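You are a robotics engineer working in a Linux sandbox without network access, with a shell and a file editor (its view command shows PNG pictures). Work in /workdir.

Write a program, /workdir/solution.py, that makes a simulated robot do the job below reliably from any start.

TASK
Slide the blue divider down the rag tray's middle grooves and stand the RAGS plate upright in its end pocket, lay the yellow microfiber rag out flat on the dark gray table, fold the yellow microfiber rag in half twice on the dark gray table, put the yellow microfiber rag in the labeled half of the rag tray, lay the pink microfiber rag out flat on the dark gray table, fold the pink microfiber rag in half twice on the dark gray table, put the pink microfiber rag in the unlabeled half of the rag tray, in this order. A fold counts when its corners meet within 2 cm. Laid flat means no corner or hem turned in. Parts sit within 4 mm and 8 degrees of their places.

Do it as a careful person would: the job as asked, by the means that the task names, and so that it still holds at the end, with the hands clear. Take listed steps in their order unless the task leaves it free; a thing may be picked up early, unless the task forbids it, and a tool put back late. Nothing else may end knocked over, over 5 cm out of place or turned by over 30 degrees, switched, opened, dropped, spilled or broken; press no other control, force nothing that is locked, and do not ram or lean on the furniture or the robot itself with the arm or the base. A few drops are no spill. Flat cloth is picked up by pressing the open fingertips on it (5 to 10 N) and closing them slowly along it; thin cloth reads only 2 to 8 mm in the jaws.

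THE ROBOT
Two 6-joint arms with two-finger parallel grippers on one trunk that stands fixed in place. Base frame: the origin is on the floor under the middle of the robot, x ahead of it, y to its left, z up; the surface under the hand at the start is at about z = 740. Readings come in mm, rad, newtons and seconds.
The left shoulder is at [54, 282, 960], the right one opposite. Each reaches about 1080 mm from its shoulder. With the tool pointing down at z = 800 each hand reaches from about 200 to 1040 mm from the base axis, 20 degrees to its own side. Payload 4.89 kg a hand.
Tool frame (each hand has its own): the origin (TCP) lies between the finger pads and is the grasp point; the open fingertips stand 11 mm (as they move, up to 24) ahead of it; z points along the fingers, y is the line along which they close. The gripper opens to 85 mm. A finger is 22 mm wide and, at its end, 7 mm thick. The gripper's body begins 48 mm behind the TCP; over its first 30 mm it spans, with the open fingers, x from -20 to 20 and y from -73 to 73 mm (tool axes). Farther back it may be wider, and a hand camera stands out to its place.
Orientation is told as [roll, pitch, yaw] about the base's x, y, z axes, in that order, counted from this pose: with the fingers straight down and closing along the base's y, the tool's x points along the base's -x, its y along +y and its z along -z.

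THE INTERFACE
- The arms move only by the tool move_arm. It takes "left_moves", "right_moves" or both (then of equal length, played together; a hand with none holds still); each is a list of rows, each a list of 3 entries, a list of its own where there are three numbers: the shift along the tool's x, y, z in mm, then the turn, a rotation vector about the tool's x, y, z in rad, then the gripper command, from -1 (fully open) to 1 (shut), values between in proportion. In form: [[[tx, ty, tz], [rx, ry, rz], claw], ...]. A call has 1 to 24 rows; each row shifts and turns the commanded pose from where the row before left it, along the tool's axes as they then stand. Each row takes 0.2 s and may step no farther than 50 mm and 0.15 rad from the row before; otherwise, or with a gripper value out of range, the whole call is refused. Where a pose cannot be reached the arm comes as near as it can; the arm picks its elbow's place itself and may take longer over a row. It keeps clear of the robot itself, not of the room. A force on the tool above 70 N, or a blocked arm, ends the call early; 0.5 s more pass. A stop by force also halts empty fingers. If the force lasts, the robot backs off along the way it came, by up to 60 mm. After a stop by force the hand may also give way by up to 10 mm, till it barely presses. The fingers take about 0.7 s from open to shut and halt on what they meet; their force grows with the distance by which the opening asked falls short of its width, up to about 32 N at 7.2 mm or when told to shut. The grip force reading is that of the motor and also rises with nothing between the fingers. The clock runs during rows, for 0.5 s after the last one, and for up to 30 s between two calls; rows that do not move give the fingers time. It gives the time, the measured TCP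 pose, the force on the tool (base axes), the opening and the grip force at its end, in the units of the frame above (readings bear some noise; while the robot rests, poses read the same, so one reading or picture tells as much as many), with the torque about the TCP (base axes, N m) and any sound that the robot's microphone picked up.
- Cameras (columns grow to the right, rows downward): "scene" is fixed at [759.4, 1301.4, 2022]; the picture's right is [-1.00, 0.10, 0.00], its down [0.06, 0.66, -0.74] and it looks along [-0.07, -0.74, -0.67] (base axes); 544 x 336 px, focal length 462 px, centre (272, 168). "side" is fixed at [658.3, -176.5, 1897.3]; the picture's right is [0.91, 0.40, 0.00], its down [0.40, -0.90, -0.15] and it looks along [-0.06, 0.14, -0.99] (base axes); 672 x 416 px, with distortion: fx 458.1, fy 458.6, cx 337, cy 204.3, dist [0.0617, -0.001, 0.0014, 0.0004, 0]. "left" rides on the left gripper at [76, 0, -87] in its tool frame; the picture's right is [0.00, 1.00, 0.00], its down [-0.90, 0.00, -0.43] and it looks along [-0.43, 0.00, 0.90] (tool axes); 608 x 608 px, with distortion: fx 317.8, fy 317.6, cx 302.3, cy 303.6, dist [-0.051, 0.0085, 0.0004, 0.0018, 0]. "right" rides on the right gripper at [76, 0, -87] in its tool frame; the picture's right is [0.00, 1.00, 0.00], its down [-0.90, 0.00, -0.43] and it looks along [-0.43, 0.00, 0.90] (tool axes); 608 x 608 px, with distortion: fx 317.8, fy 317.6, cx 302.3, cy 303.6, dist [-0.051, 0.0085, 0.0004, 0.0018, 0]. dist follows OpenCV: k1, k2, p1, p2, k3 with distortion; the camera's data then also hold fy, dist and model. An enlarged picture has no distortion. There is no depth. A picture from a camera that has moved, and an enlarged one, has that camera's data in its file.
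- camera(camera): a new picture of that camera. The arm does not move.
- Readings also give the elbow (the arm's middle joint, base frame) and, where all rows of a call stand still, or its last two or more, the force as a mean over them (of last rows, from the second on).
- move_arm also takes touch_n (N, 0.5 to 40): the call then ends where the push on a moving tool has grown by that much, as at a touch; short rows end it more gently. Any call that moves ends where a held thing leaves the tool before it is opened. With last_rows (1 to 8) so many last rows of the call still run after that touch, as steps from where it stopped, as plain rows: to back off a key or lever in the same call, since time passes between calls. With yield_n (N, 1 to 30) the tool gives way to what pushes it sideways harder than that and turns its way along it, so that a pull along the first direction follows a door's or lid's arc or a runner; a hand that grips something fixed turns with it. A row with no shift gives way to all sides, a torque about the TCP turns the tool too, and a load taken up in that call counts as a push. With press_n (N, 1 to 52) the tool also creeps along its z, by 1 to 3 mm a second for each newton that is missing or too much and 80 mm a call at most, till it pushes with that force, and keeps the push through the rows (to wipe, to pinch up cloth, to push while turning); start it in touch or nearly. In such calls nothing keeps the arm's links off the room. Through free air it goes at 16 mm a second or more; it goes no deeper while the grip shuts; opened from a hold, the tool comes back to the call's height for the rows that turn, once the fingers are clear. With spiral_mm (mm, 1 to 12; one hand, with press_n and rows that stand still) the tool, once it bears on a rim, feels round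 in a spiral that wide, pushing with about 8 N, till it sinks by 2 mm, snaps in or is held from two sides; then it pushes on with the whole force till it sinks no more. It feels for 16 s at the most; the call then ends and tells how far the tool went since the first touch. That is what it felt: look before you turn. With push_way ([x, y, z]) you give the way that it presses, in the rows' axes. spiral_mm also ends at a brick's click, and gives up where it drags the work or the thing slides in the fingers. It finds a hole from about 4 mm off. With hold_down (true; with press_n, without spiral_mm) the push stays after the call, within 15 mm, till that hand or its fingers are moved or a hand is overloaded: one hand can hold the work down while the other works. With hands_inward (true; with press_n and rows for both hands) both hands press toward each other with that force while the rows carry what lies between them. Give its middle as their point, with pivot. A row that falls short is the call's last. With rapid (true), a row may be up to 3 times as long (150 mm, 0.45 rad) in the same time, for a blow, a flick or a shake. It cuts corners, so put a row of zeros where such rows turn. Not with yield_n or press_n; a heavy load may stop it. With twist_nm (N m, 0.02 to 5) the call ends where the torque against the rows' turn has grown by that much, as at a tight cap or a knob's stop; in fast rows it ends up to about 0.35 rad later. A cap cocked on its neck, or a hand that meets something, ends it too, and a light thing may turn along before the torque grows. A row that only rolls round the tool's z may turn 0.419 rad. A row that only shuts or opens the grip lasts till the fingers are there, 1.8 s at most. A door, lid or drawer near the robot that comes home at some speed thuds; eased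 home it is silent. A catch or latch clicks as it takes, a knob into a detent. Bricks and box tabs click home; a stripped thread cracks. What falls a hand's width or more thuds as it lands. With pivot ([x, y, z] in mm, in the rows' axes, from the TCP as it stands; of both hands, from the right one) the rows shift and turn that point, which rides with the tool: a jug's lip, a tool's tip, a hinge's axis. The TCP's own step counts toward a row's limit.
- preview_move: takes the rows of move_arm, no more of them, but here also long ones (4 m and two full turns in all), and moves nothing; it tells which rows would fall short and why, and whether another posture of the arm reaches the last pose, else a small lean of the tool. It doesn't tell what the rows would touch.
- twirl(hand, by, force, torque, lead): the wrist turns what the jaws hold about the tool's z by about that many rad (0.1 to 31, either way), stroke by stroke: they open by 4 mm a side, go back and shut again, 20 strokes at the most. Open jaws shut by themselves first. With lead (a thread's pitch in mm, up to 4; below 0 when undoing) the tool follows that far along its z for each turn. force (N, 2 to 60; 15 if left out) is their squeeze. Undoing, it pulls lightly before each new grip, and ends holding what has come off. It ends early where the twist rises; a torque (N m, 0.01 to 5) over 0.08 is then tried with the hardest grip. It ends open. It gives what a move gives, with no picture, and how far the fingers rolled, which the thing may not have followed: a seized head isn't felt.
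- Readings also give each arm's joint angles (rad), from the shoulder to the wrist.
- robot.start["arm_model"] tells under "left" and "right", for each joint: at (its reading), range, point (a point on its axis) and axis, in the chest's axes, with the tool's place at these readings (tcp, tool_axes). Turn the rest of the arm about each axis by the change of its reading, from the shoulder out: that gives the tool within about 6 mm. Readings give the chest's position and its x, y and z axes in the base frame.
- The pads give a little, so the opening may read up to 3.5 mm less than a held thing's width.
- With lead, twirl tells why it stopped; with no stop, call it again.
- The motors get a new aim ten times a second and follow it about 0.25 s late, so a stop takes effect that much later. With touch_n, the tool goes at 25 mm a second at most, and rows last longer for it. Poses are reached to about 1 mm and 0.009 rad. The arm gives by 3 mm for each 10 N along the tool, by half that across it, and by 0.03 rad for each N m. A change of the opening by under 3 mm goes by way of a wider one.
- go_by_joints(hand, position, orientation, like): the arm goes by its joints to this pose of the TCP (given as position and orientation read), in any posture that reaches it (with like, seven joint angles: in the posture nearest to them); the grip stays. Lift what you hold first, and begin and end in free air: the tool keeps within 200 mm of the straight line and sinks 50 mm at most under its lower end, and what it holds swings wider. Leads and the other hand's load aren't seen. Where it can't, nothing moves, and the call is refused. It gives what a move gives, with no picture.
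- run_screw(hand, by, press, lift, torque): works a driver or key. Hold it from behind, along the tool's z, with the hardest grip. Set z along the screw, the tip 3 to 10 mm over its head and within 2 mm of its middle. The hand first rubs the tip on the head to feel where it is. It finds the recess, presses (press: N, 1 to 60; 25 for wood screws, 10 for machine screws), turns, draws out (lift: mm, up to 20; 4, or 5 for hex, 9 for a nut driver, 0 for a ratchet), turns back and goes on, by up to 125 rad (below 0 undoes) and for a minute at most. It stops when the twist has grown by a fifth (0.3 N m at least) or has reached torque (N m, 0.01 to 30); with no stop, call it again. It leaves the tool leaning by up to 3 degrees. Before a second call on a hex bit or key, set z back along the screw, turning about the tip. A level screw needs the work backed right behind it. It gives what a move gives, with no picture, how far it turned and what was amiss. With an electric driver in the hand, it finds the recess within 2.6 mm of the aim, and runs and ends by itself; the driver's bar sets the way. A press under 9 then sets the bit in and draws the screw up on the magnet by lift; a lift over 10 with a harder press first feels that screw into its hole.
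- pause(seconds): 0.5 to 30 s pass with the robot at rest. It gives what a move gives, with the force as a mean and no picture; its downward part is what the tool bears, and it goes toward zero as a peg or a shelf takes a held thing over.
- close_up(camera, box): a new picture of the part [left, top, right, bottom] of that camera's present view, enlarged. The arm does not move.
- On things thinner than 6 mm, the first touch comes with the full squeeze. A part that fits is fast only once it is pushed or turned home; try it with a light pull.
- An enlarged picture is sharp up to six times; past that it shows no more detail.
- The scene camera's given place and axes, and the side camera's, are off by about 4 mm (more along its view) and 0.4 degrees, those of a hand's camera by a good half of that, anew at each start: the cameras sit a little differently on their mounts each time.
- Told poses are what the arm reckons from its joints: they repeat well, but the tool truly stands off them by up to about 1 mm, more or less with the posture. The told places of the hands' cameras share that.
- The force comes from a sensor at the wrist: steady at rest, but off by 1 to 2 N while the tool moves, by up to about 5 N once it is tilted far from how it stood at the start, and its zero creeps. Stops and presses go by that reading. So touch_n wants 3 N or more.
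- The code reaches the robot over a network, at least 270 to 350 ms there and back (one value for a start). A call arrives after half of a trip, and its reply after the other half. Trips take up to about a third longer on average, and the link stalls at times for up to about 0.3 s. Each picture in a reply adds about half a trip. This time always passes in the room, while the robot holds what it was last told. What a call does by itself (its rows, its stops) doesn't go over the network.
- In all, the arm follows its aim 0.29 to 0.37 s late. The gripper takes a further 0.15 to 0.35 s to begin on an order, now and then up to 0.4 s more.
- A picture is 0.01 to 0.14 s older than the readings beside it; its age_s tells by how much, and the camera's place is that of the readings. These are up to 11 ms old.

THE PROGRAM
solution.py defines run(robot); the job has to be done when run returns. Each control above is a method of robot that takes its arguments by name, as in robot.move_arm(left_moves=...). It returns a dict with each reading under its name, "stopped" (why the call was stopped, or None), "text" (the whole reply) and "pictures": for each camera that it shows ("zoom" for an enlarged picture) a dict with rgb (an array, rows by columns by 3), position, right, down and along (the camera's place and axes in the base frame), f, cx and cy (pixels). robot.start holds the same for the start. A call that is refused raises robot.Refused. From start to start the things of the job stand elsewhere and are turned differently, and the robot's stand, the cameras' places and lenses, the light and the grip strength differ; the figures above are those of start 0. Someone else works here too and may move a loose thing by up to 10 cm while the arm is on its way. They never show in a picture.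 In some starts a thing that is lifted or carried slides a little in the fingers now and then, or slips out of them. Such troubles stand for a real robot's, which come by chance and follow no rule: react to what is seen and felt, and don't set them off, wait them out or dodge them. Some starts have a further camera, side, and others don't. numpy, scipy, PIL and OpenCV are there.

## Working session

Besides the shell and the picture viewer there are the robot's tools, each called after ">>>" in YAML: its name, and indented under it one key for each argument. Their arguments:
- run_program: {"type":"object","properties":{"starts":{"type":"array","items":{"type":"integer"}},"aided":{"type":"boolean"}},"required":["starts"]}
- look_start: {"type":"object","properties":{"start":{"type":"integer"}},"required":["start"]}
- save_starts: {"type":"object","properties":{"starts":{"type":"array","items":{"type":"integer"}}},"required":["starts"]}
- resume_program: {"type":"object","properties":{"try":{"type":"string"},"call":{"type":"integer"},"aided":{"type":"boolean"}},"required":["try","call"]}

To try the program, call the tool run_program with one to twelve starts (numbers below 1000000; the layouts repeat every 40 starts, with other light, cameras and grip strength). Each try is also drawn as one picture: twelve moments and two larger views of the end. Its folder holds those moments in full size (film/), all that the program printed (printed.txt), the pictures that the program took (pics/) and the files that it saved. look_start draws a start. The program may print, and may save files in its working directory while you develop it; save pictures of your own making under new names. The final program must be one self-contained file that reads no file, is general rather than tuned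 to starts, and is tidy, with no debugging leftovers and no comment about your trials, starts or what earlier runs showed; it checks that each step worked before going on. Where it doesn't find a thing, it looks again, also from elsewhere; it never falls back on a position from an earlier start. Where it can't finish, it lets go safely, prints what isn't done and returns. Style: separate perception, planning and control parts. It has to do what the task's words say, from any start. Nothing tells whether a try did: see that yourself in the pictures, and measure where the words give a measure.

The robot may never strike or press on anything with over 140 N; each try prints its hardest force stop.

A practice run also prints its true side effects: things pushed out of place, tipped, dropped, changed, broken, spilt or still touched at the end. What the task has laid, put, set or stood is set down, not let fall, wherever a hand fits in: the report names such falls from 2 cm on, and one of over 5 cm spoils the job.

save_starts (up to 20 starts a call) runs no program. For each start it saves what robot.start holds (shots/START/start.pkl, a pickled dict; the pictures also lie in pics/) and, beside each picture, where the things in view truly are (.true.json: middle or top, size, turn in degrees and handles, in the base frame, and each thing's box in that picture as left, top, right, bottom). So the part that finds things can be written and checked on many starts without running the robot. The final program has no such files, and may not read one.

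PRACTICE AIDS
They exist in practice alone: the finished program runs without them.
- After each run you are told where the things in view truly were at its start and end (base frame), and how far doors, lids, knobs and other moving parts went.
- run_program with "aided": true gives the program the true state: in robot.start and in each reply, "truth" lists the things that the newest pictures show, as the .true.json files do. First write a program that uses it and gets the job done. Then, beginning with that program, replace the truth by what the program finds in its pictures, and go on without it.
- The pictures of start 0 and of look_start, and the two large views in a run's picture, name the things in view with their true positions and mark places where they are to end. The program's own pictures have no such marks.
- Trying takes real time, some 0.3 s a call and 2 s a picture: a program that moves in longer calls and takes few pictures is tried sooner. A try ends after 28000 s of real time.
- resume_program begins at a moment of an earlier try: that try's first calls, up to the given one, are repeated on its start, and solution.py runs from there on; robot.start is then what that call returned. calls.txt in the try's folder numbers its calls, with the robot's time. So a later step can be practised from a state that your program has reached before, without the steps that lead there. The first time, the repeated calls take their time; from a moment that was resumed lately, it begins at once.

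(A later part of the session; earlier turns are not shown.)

```bash
cd /workdir; cat src/b2_rags.py src/b3_blocks.py; cat tmp/p1.py tmp/p2.py
```

```text
# ---------------------------------------------------------------- perception: rags

RAG_SIDE = 294.0


class Corner(NamedTuple):
    """A point of a rag's outline; trust tells how much it looks like one of the rag's own corners."""
    index: int
    point: np.ndarray
    trust: float


class Side(NamedTuple):
    """The outline from one corner to another, with the cloth on its left."""
    first: Corner
    second: Corner
    points: np.ndarray
    hem: float

    @property
    def chord(self):
        return self.second.point - self.first.point

    @property
    def outward(self):
        return -across(unit(self.chord))

    @property
    def inward(self):
        """At each end, the way into the cloth along the rag's diagonal."""
        return (turned(unit(self.points[30] - self.points[6]), np.pi / 4),
                turned(unit(self.points[-30] - self.points[-6]), -np.pi / 4))

    @property
    def bulge(self):
        return abs((self.points - self.first.point) @ across(unit(self.chord))).max()

    @property
    def trust(self):
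        return self.first.trust + self.second.trust + 1.5 * self.hem - abs(len(self.points) - RAG_SIDE + 15) / 110


def evenly_spaced(outline):
    """A closed outline, smoothed, turning left, with a point for each mm."""
    outline = ndimage.gaussian_filter1d(outline, 2, axis=0, mode="wrap")
    if cv2.contourArea(outline.astype(np.float32), True) < 0:
        outline = outline[::-1]
    run = np.cumsum(norm(outline - np.roll(outline, 1, 0)))
    return np.stack([np.interp(np.arange(run[-1]), run, outline[:, i], period=run[-1]) for i in (0, 1)], -1)


def fit_line(points):
    """The line (a, b, c) with a x + b y + c = 0 through most of the points."""
    dx, dy, x, y = cv2.fitLine(np.asarray(points, np.float32), cv2.DIST_L1, 0, 0.01, 0.01).ravel()
    return np.array([-dy, dx, dy * x - dx * y], float)


def side_lengths(corners):
    return norm(np.roll(corners, -1, 0) - corners)


def rag_outline(picture, colour, middle, half, grain):
    top = TopView(picture, middle, half, grain=grain)
    pixels = largest_outline(colour_mask(top.rgb, colour))
    if pixels is None or cv2.contourArea(pixels) * grain ** 2 < 4000:
        return None
    return evenly_spaced(top.world(pixels))


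class RagView:
    """A rag as a hand's camera sees it from above."""

    def __init__(self, picture, colour, middle):
        self.picture, self.colour = picture, colour
        self.outline = rag_outline(picture, colour, middle, 300, 0.5)
        if self.outline is None:
            raise Trouble(f"the {colour} rag is not in view")
        self.area = cv2.contourArea(self.outline.astype(np.float32))
        self.middle = (self.outline.min(0) + self.outline.max(0)) / 2
        moments = cv2.moments(self.outline.astype(np.float32))
        self.centroid = np.array([moments["m10"], moments["m01"]]) / moments["m00"]
        self.hem = self._hem()

    def _hem(self):
        """For each point of the outline, how clearly the hem, which is of a richer colour, runs along it (0 to 1)."""
        inward = across(unit(np.roll(self.outline, -3, 0) - np.roll(self.outline, 3, 0)))

        def paleness(depths):
            colours = self.picture.colours(at_height(self.outline + inward * depths[:, None, None], TABLE_Z + 2))
            colours = ndimage.gaussian_filter1d(colours.mean(0) + 1.0, 3, axis=0, mode="wrap")
            return np.log(colours.min(1) / colours.max(1))

        return np.clip((paleness(np.arange(6.5, 13, 0.5)) - paleness(np.arange(2, 4, 0.5)) - 0.01) / 0.05, 0, 1)

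    def stretch(self, first, last):
        return np.arange(first, last) % len(self.outline)

    def corners(self):
        before, after = self.outline - np.roll(self.outline, 13, 0), np.roll(self.outline, -13, 0) - self.outline
        bend = wrap(heading(after) - heading(before))
        found = []
        for i in np.flatnonzero((bend == ndimage.maximum_filter1d(bend, 25, mode="wrap")) & (bend > 0.6)):
            arms = self.stretch(i - 27, i - 4)[::-1], self.stretch(i + 5, i + 28)
            ways = [unit(self.outline[arm[-4]] - self.outline[arm[0]]) for arm in arms]
            angle = np.arccos(ways[0] @ ways[1])
            sharp = np.clip((bend[i] / (np.pi - angle) - 0.7) / 0.2, 0, 1)
            square = np.exp(-((angle - np.pi / 2) / 0.45) ** 2)
            hems = [self.hem[arm].mean() for arm in arms]
            trust = square * (0.5 + 0.5 * sharp) * (0.2 + 0.3 * max(hems) + 0.5 * min(hems))
            found.append(Corner(i, self.outline[i], trust))
        return found

    def sides(self):
        """Stretches of the outline from corner to corner, those most like a side of the rag first."""
        found = []
        for a, b in itertools.permutations(self.corners(), 2):
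            between = self.stretch(a.index, a.index + (b.index - a.index) % len(self.outline))
            if 140 < len(between) < 380 and norm(a.point - b.point) > 110:
                found.append(Side(a, b, self.outline[between], self.hem[between].mean()))
        return sorted(found, key=lambda side: -side.trust)

    def frame(self, way=-AHEAD):
        """Where the outline's four sides meet: near right, far right, far left, near left, as seen from this way."""
        corners = cv2.boxPoints(cv2.minAreaRect(self.outline.astype(np.float32))).astype(float)
        for _ in range(2):
            lines = []
            for a, b in zip(np.roll(corners, 1, 0), corners):
                along = unit(b - a)
                share = (self.outline - a) @ along / norm(b - a)
                near = (abs(share - 0.5) < 0.35) & (abs((self.outline - a) @ across(along)) < 40)
                lines.append(fit_line(self.outline[near] if near.sum() > 20 else [a, b]))
            meets = np.cross(lines, np.roll(lines, -1, 0))
            if abs(meets[:, 2]).min() > 0.5:
                corners = meets[:, :2] / meets[:, 2:]
        corners = corners[np.argsort(heading(corners - corners.mean(0)))]
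        return np.roll(corners, -np.argmax(corners @ turned(way, np.pi / 4)), 0)

    def missing(self, corners):
        """How far the outline stays from each of these corners."""
        return norm(self.outline - corners[:, None]).min(1)

    def is_square(self):
        """Whether the rag shows its whole square with its hem, but perhaps for the corners."""
        return (side_lengths(self.frame()).min() > 0.95 * RAG_SIDE and self.area > 0.92 * RAG_SIDE ** 2
                and self.hem.mean() > 0.8)

    def is_flat(self):
        frame = self.frame()  #dev
        dev.note('flat?', side_lengths(frame), self.missing(frame), round(self.area / RAG_SIDE ** 2, 3), round(self.hem.mean(), 2))  #dev
        return self.is_square() and self.area > 0.97 * RAG_SIDE ** 2 and self.missing(self.frame()).max() < 8


# ---------------------------------------------------------------- perception: table, tray, holder and parts

TRAY_SIZE = np.array([384.0, 196.0, 48.5])
HOLDER_SIZE = np.array([210.0, 75.0, 28.0])
CAMERA_DOUBT = np.array([2.5, 2.5, 2.5, 0.005, 0.005, 0.005])


class Table(NamedTuple):
    front: float
    back: float
    left: float
    right: float

    @property
    def middle(self):
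        return np.array([self.front + self.back, self.left + self.right]) / 2

    @property
    def half(self):
        return np.array([self.back - self.front, self.left - self.right]) / 2

    @property
    def wall(self):
        return Block(np.array([self.back + 100, self.middle[1]]), 0.0, np.array([200.0, 4000.0, 2000.0]))


def brightness(rgb):
    return rgb.astype(np.float32).mean(-1)


def darkness(rgb):
    return -brightness(rgb)


def coldness(rgb):
    return rgb[..., 2].astype(np.float32) - rgb[..., 0]


def woodiness(rgb):
    rags = cv2.dilate((colour_mask(rgb, "yellow") | colour_mask(rgb, "pink")).astype(np.uint8), np.ones((5, 5)))
    return np.clip(-coldness(rgb), 0, None) * (1 - rags)


def table_edge(picture, outward, span, along):
    """How far along `outward`, within the span, the colour changes most all along this stretch of the table's plane."""
    places = np.arange(*span, 0.5)
    points = at_height(np.outer(places, outward)[:, None] + np.outer(np.linspace(*along, 60), abs(across(outward))), TABLE_Z)
    colours = picture.colours(points, picture.rgb.astype(np.float32))
    change = ndimage.gaussian_filter1d(colours, 3, axis=0, order=1) / (ndimage.gaussian_filter1d(colours, 3, axis=0) + 10)
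    shown = ndimage.minimum_filter1d(picture.shows(points), 25, axis=0)
    at, steepness = steepest_drops(norm(np.median(change * shown[..., None], axis=1))[None].cumsum(1) * -1, 0.5)
    if steepness[0] < 0.02:
        raise Trouble("the table's edge is not in view")
    return span[0] + 0.5 * at[0]


def search_block(picture, feature, size, middle, half):
    """Where a top of this size stands out most from its ground, and what share of its outline shows there."""
    grain = 3.0
    top = TopView(picture, middle, half, TABLE_Z + size[2], grain)
    image = cv2.GaussianBlur(feature(top.rgb), (0, 0), 1.0)
    slope = -np.stack(np.gradient(image), -1) * cv2.erode(top.shown.astype(np.uint8), np.ones((7, 7)))[..., None]
    slope = (slope / np.hypot(norm(slope), 6)[..., None]).astype(np.float32)
    radius = int(norm(size[:2]) / 2 / grain) + 2
    best = (-1.0, None)
    for angle in np.arange(0, np.pi, 2 * grain / size[0]):
        kernel = np.zeros((2 * radius + 1, 2 * radius + 1, 2), np.float32)
        corners = rectangle(np.zeros(2), angle, *size[:2]) / grain
        for a, b in zip(np.roll(corners, 1, 0), corners):
            rows, columns = np.round(radius - np.linspace(a, b, int(norm(b - a)))).astype(int).T
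            kernel[rows, columns] = across(unit(b - a))
        score = sum(cv2.filter2D(slope[..., i], -1, kernel[..., i], borderType=cv2.BORDER_CONSTANT) for i in (0, 1))
        at = np.unravel_index(score.argmax(), score.shape)
        if score[at] / norm(kernel).sum() > best[0]:
            best = score[at] / norm(kernel).sum(), Block(top.points[at], angle, size)
    return best[::-1]


class Edges(NamedTuple):
    """Pixels on the edges of a block's top, with the side (0 to 3, in quarter turns) that each belongs to."""
    picture: Picture
    pixels: np.ndarray
    sides: np.ndarray

    def offsets(self, block, fix=np.zeros(6)):
        """How far outside the block's outline these edges lie."""
        points = self.picture.corrected(fix).on_level(self.pixels, TABLE_Z + block.size[2]) - block.middle
        return (points * direction(block.angle + self.sides * np.pi / 2)).sum(-1) - block.size[self.sides % 2] / 2


def steepest_drops(profiles, smoothing):
    """For each profile, where it falls most steeply, in steps, and how steeply."""
    drop = -ndimage.gaussian_filter1d(profiles, smoothing, axis=1, order=1, mode="nearest")
    at = drop[:, 1:-1].argmax(1) + 1
    before, peak, after = (drop[np.arange(len(at)), at + i] for i in (-1, 0, 1))
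    inner = peak > np.maximum(drop[:, 0], drop[:, -1])
    return at + 0.5 * (after - before) / np.maximum(2 * peak - before - after, 1e-6) * inner, peak * inner


def find_edges(picture, feature, block, reach):
    """The top's edges within this reach of where they are expected, on the sides whose faces the camera can't see."""
    image, z = feature(picture.rgb), TABLE_Z + block.size[2]
    step = 0.4 * (picture.eye[2] - z) / picture.focal[0]
    offsets = np.arange(-reach, reach, step)
    pixels, sides = [np.zeros((0, 2))], [np.zeros(0, int)]
    for side in range(4):
        outward, half = direction(block.angle + side * np.pi / 2), block.size[side % 2] / 2
        if (picture.eye[:2] - block.middle) @ outward > half + 1:
            continue
        extent = block.size[1 - side % 2] / 2
        line = block.middle + outward * half + np.outer(np.linspace(-1, 1, 30) * (extent - min(12, extent * 0.6)), across(outward))
        points = at_height(line[:, None] + np.outer(offsets, outward), z)
        at, drop = steepest_drops(picture.colours(points, image), 2.0)
        good = picture.shows(points).all(1) & (drop > max(1.2, 0.3 * np.percentile(drop, 75)))
        if block.size is TRAY_SIZE and side % 2 == 0:
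            good &= abs(np.linspace(-1, 1, 30)) > 0.52
        pixels.append(picture.pixels(at_height(line + np.outer(at * step - reach, outward), z))[good])
        sides.append(np.full(good.sum(), side))
    return Edges(picture, np.vstack(pixels), np.hstack(sides))


def fit_edges(views, block, doubt=CAMERA_DOUBT * 1e-3):
    """The block's place and the camera's fix, within its doubt, that suit the edges of all views best."""
    def placed(x):
        return Block(block.middle + x[:2], block.angle + x[2] / 100, block.size)

    def misfit(x):
        return np.hstack([*(edges.offsets(placed(x), x[3:] * doubt) for edges in views), 0.3 * x[3:], 0.01 * x[:3]])

    x = optimize.least_squares(misfit, np.zeros(9), loss="soft_l1", f_scale=0.25).x
    return placed(x), x[3:] * doubt


def measure_block(picture, feature, block, reaches=(9, 3), least=10):
    """The block's exact place, from a rough one; None unless its edges show both along and across."""
    for reach in reaches:
        edges = find_edges(picture, feature, block, reach)
        block, _ = fit_edges([edges], block)
    agree = edges.sides[abs(edges.offsets(block)) < 1.5]
    return block if min((agree % 2 == 0).sum(), (agree % 2 == 1).sum()) >= least else None


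def camera_fix(pictures, tray):
    """How the camera truly sits on the hand, from views of the tray all round; and by how much they still disagree."""
    fix = np.zeros(6)
    for reach in (9, 3):
        views = [find_edges(picture.corrected(fix), brightness, tray, reach)._replace(picture=picture) for picture in pictures]
        tray, fix = fit_edges(views, tray, CAMERA_DOUBT)
    misfit = max(np.median(abs(edges.offsets(tray, fix))) if len(edges.sides) > 20 else np.inf for edges in views)
    return fix, tray, misfit


def pocket_contrast(picture, tray):
    """How much the pocket's frame stands out from the table at the end of the tray that its angle points to."""
    def level(spans):
        points = [[[u, v, 30] for span in spans for v in np.linspace(*span, 10)] for u in np.arange(199, 201.6, 0.5)]
        return np.median(brightness(picture.colours(tray.world(points))), axis=1) + 5

    return np.log(level([(-34, 34)]) / level([(-62, -48), (48, 62)])).max()
import sys; sys.path.insert(0,'/workdir/dev'); from tv import *
import time
np.set_printoptions(precision=2,suppress=True,linewidth=200)
NS=(0,1,2,3,4,6,7,8,9,10,12,13)
def get(n,k):
    p,t=pickle.load(open(glob.glob(f'/workdir/runs/028_start{n}/*_{k}.pkl')[0],'rb')); return L.Picture(p)
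def truth(n): return {t['name']:t for t in pickle.load(open(f'/workdir/shots/{n}/truth.pkl','rb'))}
if __name__=='__main__':
  for n in NS:
    T=truth(n); P=get(n,'wide_right'); t=time.time()
    tray,s=L.search_block(P,L.brightness,L.TRAY_SIZE,[720,-380],[330,360]); hol,s2=L.search_block(P,L.warmth,L.HOLDER_SIZE,[800,-80],[280,360]); t=time.time()-t
    hc=(np.array(T['tray divider']['centre'])+T['label plate']['centre'])[:2]/2
    d=lambda a,b:round((np.degrees(a)-b+90)%180-90,1)
    pics=[get(n,k) for k in('tray0','tray1','pocket','tray_high')]
    t0=L.measure_block(pics[3],L.brightness,tray)
    fix,t1,mis=L.camera_fix(pics,t0)
    a=np.radians(T['rag tray']['yaw'])
    print(n,round(s,2),tray.middle-T['rag tray']['centre'][:2],d(tray.angle,T['rag tray']['yaw']+90),'|',round(s2,2),hol.middle-hc,d(hol.angle,T['tray divider']['yaw']),round(t,1),'|',L.turned(t1.middle-T['rag tray']['centre'][:2],-a),d(t1.angle,T['rag tray']['yaw']+90),fix[:3],np.degrees(fix[3:]),round(mis,2))
def gets(n,ks): return [get(n,k) for k in ks if glob.glob(f'/workdir/runs/028_start{n}/*_{k}.pkl')]
from p1 import *
for n in NS:
    T=truth(n); tab=np.array(T['dark gray table']['top']); R=get(n,'wide_right'); Lf=get(n,'wide_left')
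    tray0,s=L.search_block(R,L.brightness,L.TRAY_SIZE,T['rag tray']['centre'],[250,250])
    fix,tray,mis=L.camera_fix(gets(n,('tray0','tray1','pocket','tray_high')),tray0); R=R.corrected(fix)
    out=[L.table_edge(R,L.AHEAD,(280,680),a)-(tab[0]-300) for a in((-550,-50),(-550,-300),(-300,-50))]+[L.table_edge(Lf,L.AHEAD,(280,680),(0,420))-(tab[0]-300)]
    f=tab[0]-300
    out+=[L.table_edge(R,L.AHEAD,(f+450,f+800),(-430,-170))-f,L.table_edge(Lf,L.LEFT,(330,850),(f+20,f+260))-tab[1],L.table_edge(R,L.LEFT,(-950,-480),(f+20,f+260))-tab[1]]
    lab=np.array(T['labeled half of the rag tray']['top'][:2])
    if (lab-tray.middle)@L.direction(tray.angle)<0: tray=tray._replace(angle=tray.angle+np.pi)
    pc=[L.pocket_contrast(p.corrected(fix),tray) for p in gets(n,['pocket'])]
    hc=(np.array(T['tray divider']['centre'])+T['label plate']['centre'])[:2]/2; d=lambda a,b:round((np.degrees(a)-b+90)%180-90,1)
    hs=[L.search_block(p,L.woodiness,L.HOLDER_SIZE,[f+330,-80],[240,360]) for p in (R,Lf,*gets(n,('holder0','holder1')))]
    print(n,np.array(out).round(1),np.array(pc),*[f'{s:.2f} {(h.middle-hc).round()} {d(h.angle,T["tray divider"]["yaw"])}' for h,s in hs])
```

```bash
cd /workdir; cat src/c_kin.py src/e_arms.py src/d1_cloth_plan.py
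```

```text
# ---------------------------------------------------------------- planning: the arms

ARM_BASE = {"left": np.array([60.0, 420.0, 960.0]), "right": np.array([60.0, -420.0, 960.0])}
UPPER_ARM, FOREARM = 425.0, 392.0
WRIST_RANGE = 2.98


class Posture(NamedTuple):
    spare_reach: float
    swivel: float
    roll: float
    links: np.ndarray


def posture(hand, pose):
    """The arm's elbow-up posture for a pose, with its wrist and forearm as balls (x, y, z, radius)."""
    mirror = np.array([1.0, -SIDE[hand], 1.0])
    axes = pose.axes
    tool_x, tool_z = mirror * axes[:, 0], mirror * axes[:, 2]
    wrist = mirror * (pose.point - ARM_BASE[hand]) - 242 * tool_z
    swivel = heading(wrist) - np.arcsin(min(1.0, 134 / norm(wrist[:2])))
    out = np.array([np.cos(swivel), np.sin(swivel), 0.0])
    inward = np.array([-out[1], out[0], 0.0])
    link = unit(np.cross(tool_z, inward))
    joint = wrist - 100 * link
    span = np.hypot(joint @ out, joint[2])
    bend = np.arccos(np.clip((UPPER_ARM ** 2 + span ** 2 - FOREARM ** 2) / (2 * UPPER_ARM * span), -1, 1))
    rise = np.arctan2(joint[2], joint @ out) + bend
    elbow = UPPER_ARM * (np.cos(rise) * out + np.sin(rise) * UP)
    forearm = np.linspace(joint - 127 * inward, elbow, 5)
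    balls = ARM_BASE[hand] + mirror * np.vstack([wrist, joint, joint - 64 * inward, forearm])
    roll = np.arctan2(-tool_x @ np.cross(tool_z, link), -tool_x @ link)
    return Posture(UPPER_ARM + FOREARM - span, swivel, roll, np.column_stack([balls, np.full(len(balls), 62.0)]))


def hand_balls(pose):
    """The gripper and its camera as balls (x, y, z, radius)."""
    half = pose.opening / 2
    balls = np.array([[0, s * y, z, r] for s in (1, -1) for y, z, r in (
        (half + 3, tip_reach(pose.opening) - 12, 12), (half + 12, -20, 17), (34 + 0.4 * half, -60, 24))]
        + [[0, 0, -100, 44], [0, 0, -150, 48], [0, 0, -195, 50], [76, 0, -95, 34]], float)
    balls[:, :3] = pose.point + balls[:, :3] @ pose.axes.T
    return balls


def clearance(poses):
    """The gap between the two arms."""
    a, b = (np.vstack([hand_balls(poses[h]), posture(h, poses[h]).links]) for h in HANDS)
    return (norm(a[:, None, :3] - b[None, :, :3]) - a[:, None, 3] - b[None, :, 3]).min()


def unwound(hand, pose):
    """The same pose with the yaw that the wrist reaches without passing its stop."""
    arm = posture(hand, pose)
    yaw = SIDE[hand] * (arm.roll - arm.swivel)
    return pose._replace(yaw=yaw + wrap(pose.yaw - yaw))


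def within_reach(hand, pose):
    arm = posture(hand, pose)
    wrist, joint = arm.links[:2, :3]
    cramped = (UPPER_ARM + FOREARM - arm.spare_reach < (160 if joint[2] > 905 else 178)
               or norm(wrist[:2] - ARM_BASE[hand][:2]) < 170)
    on_trunk = arm.links[1:4, 0].min() < 235 and joint[2] < 865
    return arm.spare_reach > 14 and abs(arm.roll) < WRIST_RANGE and not cramped and not on_trunk


def clear_of(blocks, hand, pose):
    balls = np.vstack([hand_balls(pose), posture(hand, pose).links])
    return all((block.distance(balls[:, :3]) > balls[:, 3]).all() for block in blocks)


def reaching(hand, make, sideways=None, most=0.75):
    """make(lean) with the least lean toward the arm's base that brings it in reach.

    With sideways, the wrist leans only along that line."""
    way = unit(ARM_BASE[hand][:2] - make(UPRIGHT).point[:2])
    if sideways is not None:
        way = sideways * np.sign(sideways @ way)
    for amount in np.arange(0, most, 0.05):
        pose = make(way * amount)
        if posture(hand, pose).spare_reach > 20:
            break
    return pose


def steps(starts, paths, length=45.0, angle=0.135):
    """Cuts paths (hand: poses, played together) into rows of at most this length and angle."""
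    now = dict(starts)
    for goals in itertools.zip_longest(*paths.values()):
        goals = {h: now[h].but() if g is None else unwound(h, g) for h, g in zip(paths, goals)}
        count = int(np.ceil(max(
            max(g.rows, norm(g.point - now[h].point) / length,
                np.hypot(g.yaw - now[h].yaw, norm(g.lean - now[h].lean)) / angle)
            for h, g in goals.items())))
        for row in range(1, count + 1):
            yield {**now, **{h: now[h].toward(g, row / count) for h, g in goals.items()}}
        now.update(goals)


def passable(starts, paths, gap=8.0):
    """Whether the arms reach all along these paths and keep clear of each other."""
    if not all(within_reach(h, pose) for h, path in paths.items() for pose in path[1:]):
        return False
    gap = min(gap, clearance(starts) - 1)
    return all(clearance(row) > gap and all(abs(posture(h, row[h]).roll) < WRIST_RANGE + 0.05 for h in paths)
               for row in steps(starts, paths, 60, 0.4))


def untwisted(hand, path):
    """Whether the wrist can follow the path's yaws without a turn the long way round."""
    return np.ptp([unwound(hand, pose).yaw - pose.yaw for pose in path]) < 0.1


def followable(hand, path, blocks=()):
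    return untwisted(hand, path) and all(within_reach(hand, pose) and clear_of(blocks, hand, pose) for pose in path)


TRAVEL_Z = 860.0


def rest_pose(hand):
    return Pose(np.array([480.0, SIDE[hand] * 430.0, 1000.0]))


def aloft(hand, pose, z=TRAVEL_Z, shift=UPRIGHT):
    """The pose, shifted and raised to z at least, and leant as far as it takes to stay in reach."""
    moved = pose.but(point=pose.point + at_height(shift, 0)).above(z)
    return reaching(hand, lambda more: moved.but(lean=pose.lean + more))


def ways_through_air(starts, goals):
    """Paths to the goals, the shortest first: straight, with the hands drawn apart to turn, by way of rest."""
    rise = {h: aloft(h, starts[h], np.clip(goals[h].point[2], TRAVEL_Z - 30, TRAVEL_Z)) for h in HANDS}
    over = {h: aloft(h, goals[h], TRAVEL_Z - 30) for h in HANDS}
    yield {h: [rise[h], over[h], goals[h]] for h in HANDS}

    def apart(poses, by):
        way = unit(poses["left"].point[:2] - poses["right"].point[:2])
        return {h: aloft(h, poses[h], shift=way * SIDE[h] * by) for h in HANDS}

    for by in (50, 110):
        first, second = apart(rise, by), apart(over, by)
        yield {h: [rise[h], first[h], second[h], over[h], goals[h]] for h in HANDS}
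    first, second = apart(rise, 40), apart(over, 40)
    yield {h: [rise[h], first[h], rest_pose(h).but(opening=goals[h].opening), second[h], goals[h]] for h in HANDS}


# ---------------------------------------------------------------- control: the arms

class Arms:
    """Plays paths of poses on the robot and keeps its newest readings."""

    def __init__(self, robot):
        self.robot = robot
        self.reading = robot.start
        self.asked = {h: 0.0 if self.width(h) < 12 else min(85.0, self.width(h)) for h in HANDS}

    def width(self, hand):
        return self.reading[hand + "_gripper_width"]

    def force(self, hand):
        return np.array(self.reading[hand + "_ft_force"])

    def pose(self, hand):
        axes = Rotation.from_euler("xyz", self.reading[hand + "_orientation"]).as_matrix() @ TOOL_DOWN
        point = np.array(self.reading[hand + "_position"], float)
        return unwound(hand, Pose(point, *yaw_and_lean(axes), self.asked[hand]))

    def aim(self, hand):
        """The commanded pose: the measured one, less what the arm gives to a load."""
        pose, force = self.pose(hand), self.force(hand)
        if norm(force) < 4:
            return pose
        return pose.but(point=pose.point - pose.axes @ ([0.15, 0.15, 0.3] * (force @ pose.axes)))

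    def aims(self):
        return {h: self.aim(h) for h in HANDS}

    @staticmethod
    def _rows(hands, poses):
        return {h + "_moves": [
            [((b[h].point - a[h].point) @ a[h].axes).tolist(),
             Rotation.from_matrix(a[h].axes.T @ b[h].axes).as_rotvec().tolist(),
             float(np.clip(1 - b[h].opening / 42.5, -1, 1))] for a, b in zip(poses, poses[1:])] for h in hands}

    def move(self, paths, speed=220, **options):
        """Plays the paths. Returns None if they were played to their ends, else what ended them."""
        rapid = {"rapid": True} if speed > 240 else {}
        starts = self.aims()
        poses = [starts, *steps(starts, paths, speed / 5, 0.33 if rapid else 0.135)]
        for first in range(0, len(poses) - 1, 24):
            part = poses[first:first + 25]
            self.reading = self.robot.move_arm(**self._rows(paths, part), **rapid, **options)
            why = self.reading["stopped"] or "".join(re.findall(r".*out of reach.*", self.reading["text"]))
            row = re.search(r"row (\d+)", why)
            last = part[min(int(row[1]), len(part) - 1)] if row else part[-1]
            self.asked.update({h: last[h].opening for h in paths})
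            dev.moved(self, paths, len(part) - 1, why, options)  #dev
            if why:
                return why
        return None

    def allows(self, paths):
        """Whether the robot itself sees these paths as free of its own body and its joints' ends."""
        starts = self.aims()
        poses = [starts, *steps(starts, paths, 600, 1.5)]
        reply = self.robot.preview_move(**self._rows(paths, poses[:25]))
        return "fall short" not in reply["text"]

    def look(self, camera, box=None):
        if box is None:
            return Picture(self.robot.camera(camera=camera)["pictures"][camera])
        return Picture(self.robot.close_up(camera=camera, box=[int(round(b)) for b in box])["pictures"]["zoom"])

    def must(self, paths, **options):
        why = self.move(paths, **options)
        if why:
            raise Trouble(why)

    def rise(self, hands, by):
        """Lifts empty hands off what they touch."""
        goals = {h: [self.aim(h).raised(by)] for h in hands}
        if "left the tool" in (self.move(goals) or ""):
            self.move(goals)

    def go(self, goals):
        """Takes the hands to their goals through free air; a hand with no goal goes to rest."""
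        starts = self.aims()
        for paths in ways_through_air(starts, {h: goals.get(h) or rest_pose(h) for h in HANDS}):
            if passable(starts, paths):
                return self.must(paths, speed=420)
        raise Trouble("no clear way for the arms")


# ---------------------------------------------------------------- planning: gripping cloth

OVERHANG = 22.0
GRIP_INSET = 27.0
EDGE_OFFSET = np.array([36.0, 24.0])
CORNER_OFFSET = np.array([19.0, 19.0])


def held_at(hand, xy, height, yaw, lean=UPRIGHT, opening=0.0, rows=1):
    return reaching(hand, lambda more: tips_at(xy, height, yaw, lean + more, opening, rows))


def viewpoint(hand, target, distance, yaw=0.0):
    """The open hand that points at the target from this far, as upright as its reach allows."""
    return reaching(hand, lambda lean: Pose(target - Pose(None, yaw, lean).axes[:, 2] * distance, yaw, lean))


def standing_at(hand, xy, yaw, opening, splay=0.0):
    """Open fingertips that stand level just over the table; the wrist leans only across their closing line."""
    sideways = direction(yaw)
    lean = reaching(hand, lambda more: tips_at(xy, 70, yaw, sideways * splay + more, opening), sideways).lean
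    return tips_at(xy, 6, yaw, lean, opening)


def both_ways(way):
    """The two yaws at which the fingers close along this way, the smaller first."""
    return sorted(wrap(closing_along(way) + np.array([0, np.pi])), key=abs)


class Clamp(NamedTuple):
    """Cloth that juts out over the table's edge is taken from below and above, which leaves no crease.

    The fingers meet at `tips`, by `bite` within the hem. The wrist leans toward the robot by `slant` as they do,
    and toward it by `last_slant` (below zero: away) where they let go; all along it leans left by `splay`."""
    tips: np.ndarray
    bite: float
    yaw: float
    splay: float
    slant: float
    last_slant: float

    @property
    def cost(self):
        """Splayed fingers wrinkle the cloth most."""
        return 2 * abs(self.splay) + (0.7 - self.slant) + 0.5 * (self.last_slant + 0.2)

    def pose(self, xy, height, slant, opening=0.0, rows=1):
        """The pose with the end of the near finger's pad over xy, at this height."""
        pose = Pose(np.zeros(3), *tipped(self.yaw, LEFT * self.splay, -AHEAD * slant), opening, rows)
        closing = np.array([np.cos(slant), 0, np.sin(slant)])
        return pose._replace(point=at_height(xy, TABLE_Z + height) + closing * opening / 2 - pose.tips)

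    def path(self, layers):
        """The lower finger comes in deep, then rises with the drooping cloth on its pad."""
        under, top = -self.bite * np.cos(self.slant), 4 + 9 * abs(np.sin(self.splay))
        deep = max(under - 20, top + 3 + 4 * layers - 84 * np.sin(self.slant))
        rows = ((self.bite + 16, 30, 84, 1), (self.bite + 16, deep, 84, 1), (5, deep, 84, 1),
                (4 + self.bite * (1 - np.sin(self.slant)), max(under, deep + 8), 76, 3), (5, top - 2, 52, 3),
                (0, top, 36 + 2 * layers, 1), (0, top, 2 + 2 * layers, 5), (0, top, 0, 2))
        return [self.pose(self.tips - AHEAD * out, height, self.slant, opening, count)
                for out, height, opening, count in rows]

    def let_go(self, xy, layers, sideways=0.0):
        """From where the end is held, turned over onto so many layers in all: the near finger wipes it flat."""
        low, slant = 5 + 2.2 * layers + 10 * abs(np.sin(self.splay)), self.last_slant
        level = max(slant, 0.0)
        rows = ((0, 7, slant, 0, 1), (0, 6, slant, 12, 2), (2, 3, level, 26, 2), (self.bite + 8, 0, level, 26, 4),
                (self.bite + 8, 60, level, 26, 1))
        return [self.pose(xy + (AHEAD + LEFT * sideways) * out, low + up, *how) for out, up, *how in rows]

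    def lift(self, length):
        """Peels the cloth off the table till this length of it hangs from the fingers."""
        return [self.pose(self.tips + AHEAD * 0.6 * length * (1 - np.cos(t)), 4 + length * np.sin(t),
                          self.slant * (1 - t / (np.pi / 2))) for t in np.linspace(0, np.pi / 2, 5)[1:]]


def clamp_choices(hand, tips, bite, blocks, then):
    """For each splay, the most level clamp that the arm can follow through.

    then(hand, clamp) gives the paths that come after it."""
    for splay in (0.0, -0.15, -0.3, -0.45, 0.8 * SIDE[hand]):
        for yaw in SIDE[hand] * np.array([-np.pi / 2, np.pi / 2]):
            clamps = (Clamp(tips, bite, yaw, splay, slant, 0.0) for slant in np.arange(0.7, 0.39, -0.05))
            first = next((c for c in clamps if followable(hand, c.path(1), blocks)), None)
            clamps = (first._replace(last_slant=slant) for slant in np.arange(-0.2, 0.45, 0.1) if first)
            clamp = next((c for c in clamps if followable(hand, c.path(1)[-1:] + sum(then(hand, c), []), blocks)), None)
            if clamp:
                yield clamp
                break


def plan_clamps(grips, blocks, then):
    """A clamp for each hand's grip (tips, bite), such that the arms keep clear of each other; or None."""
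    choices = [clamp_choices(hand, *grip, blocks, then) for hand, grip in grips.items()]
    for chosen in sorted(itertools.product(*choices), key=lambda pair: sum(clamp.cost for clamp in pair)):
        clamps = dict(zip(grips, chosen))
        paths = [[{h: pose} for pose in c.path(1) + sum(then(h, c), [])] for h, c in clamps.items()]
        if len(grips) == 1 or all(clearance({**a, **b}) > 8 for a, b in zip(*paths)):
            return clamps
    return None


def slide_path(hand, places, swing, line):
    """Open fingertips, set down along this line, shift the cloth to the second place, turn it and shift it on."""
    start, pivot, goal = places
    stops = ([(xy, 0) for xy in np.linspace(start, pivot, 3)]
             + [(pivot, twist) for twist in np.linspace(0, swing, 2 + int(abs(swing) / 0.4))[1:]] + [(goal, swing)])
    paths = [[standing_at(hand, xy, yaw + twist, 84) for xy, twist in stops] for yaw in both_ways(line)]
    return min((path for path in paths if followable(hand, path)), default=None,
               key=lambda path: abs(path[0].yaw + path[-1].yaw))


def straightening(side, x, y, offset):
    """For each hand, how a fingertip moves a corner of the side till it faces the robot at this x: from, to, twist."""
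    span = min(RAG_SIDE, len(side.points) + 40 * (side.first.trust + side.second.trust)) - 6
    moves = {}
    for hand, corner, inward in zip(HANDS, (side.first, side.second), side.inward):
        within = offset * [1, -SIDE[hand]]
        twist = wrap(heading(np.sign(within)) - heading(inward))
        moves[hand] = corner.point + turned(within, -twist), np.array([x, y + SIDE[hand] * span / 2]) + within, twist
    return moves


def plan_draw(moves, blocks):
    """Paths for a fingertip of each hand that make these moves; or None."""
    options = []
    for hand in HANDS:
        start, goal, twist = moves[hand]
        paths = [[held_at(hand, start + (goal - start) * [share ** 2, share], 6, yaw - twist * (1 - share),
                          LEFT * SIDE[hand] * splay * (1 - share)) for share in (0, 0.35, 0.7, 1)]
                 for splay in (0.0, 0.2, 0.4) for yaw in (0.0, -SIDE[hand] * np.pi / 2, SIDE[hand] * np.pi / 2)]
        options.append([path for path in paths if followable(hand, path, blocks)])
    for pair in sorted(itertools.product(*options), key=lambda pair: sum(norm(path[0].lean) for path in pair)):
        rows = [[path[0].raised(70) for path in pair], *zip(*pair)]
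        if all(clearance(dict(zip(HANDS, poses))) > 12 for poses in rows):
            return dict(zip(HANDS, pair))
    return None


def plan_brush(corner, inward, depth, blocks):
    """A hand and its path just over the cloth and out over a corner, which turns a flap back."""
    for hand in HANDS if inward[1] < 0 else HANDS[::-1]:
        for yaw in both_ways(inward):
            path = [standing_at(hand, corner + inward * at, yaw, 0).raised(height - 6)
                    for at, height in ((depth, 60), (depth, 4.5), (-14, 4), (-14, 60))]
            if followable(hand, path, blocks):
                return hand, path
    raise Trouble("the rag's corner is out of reach")
```

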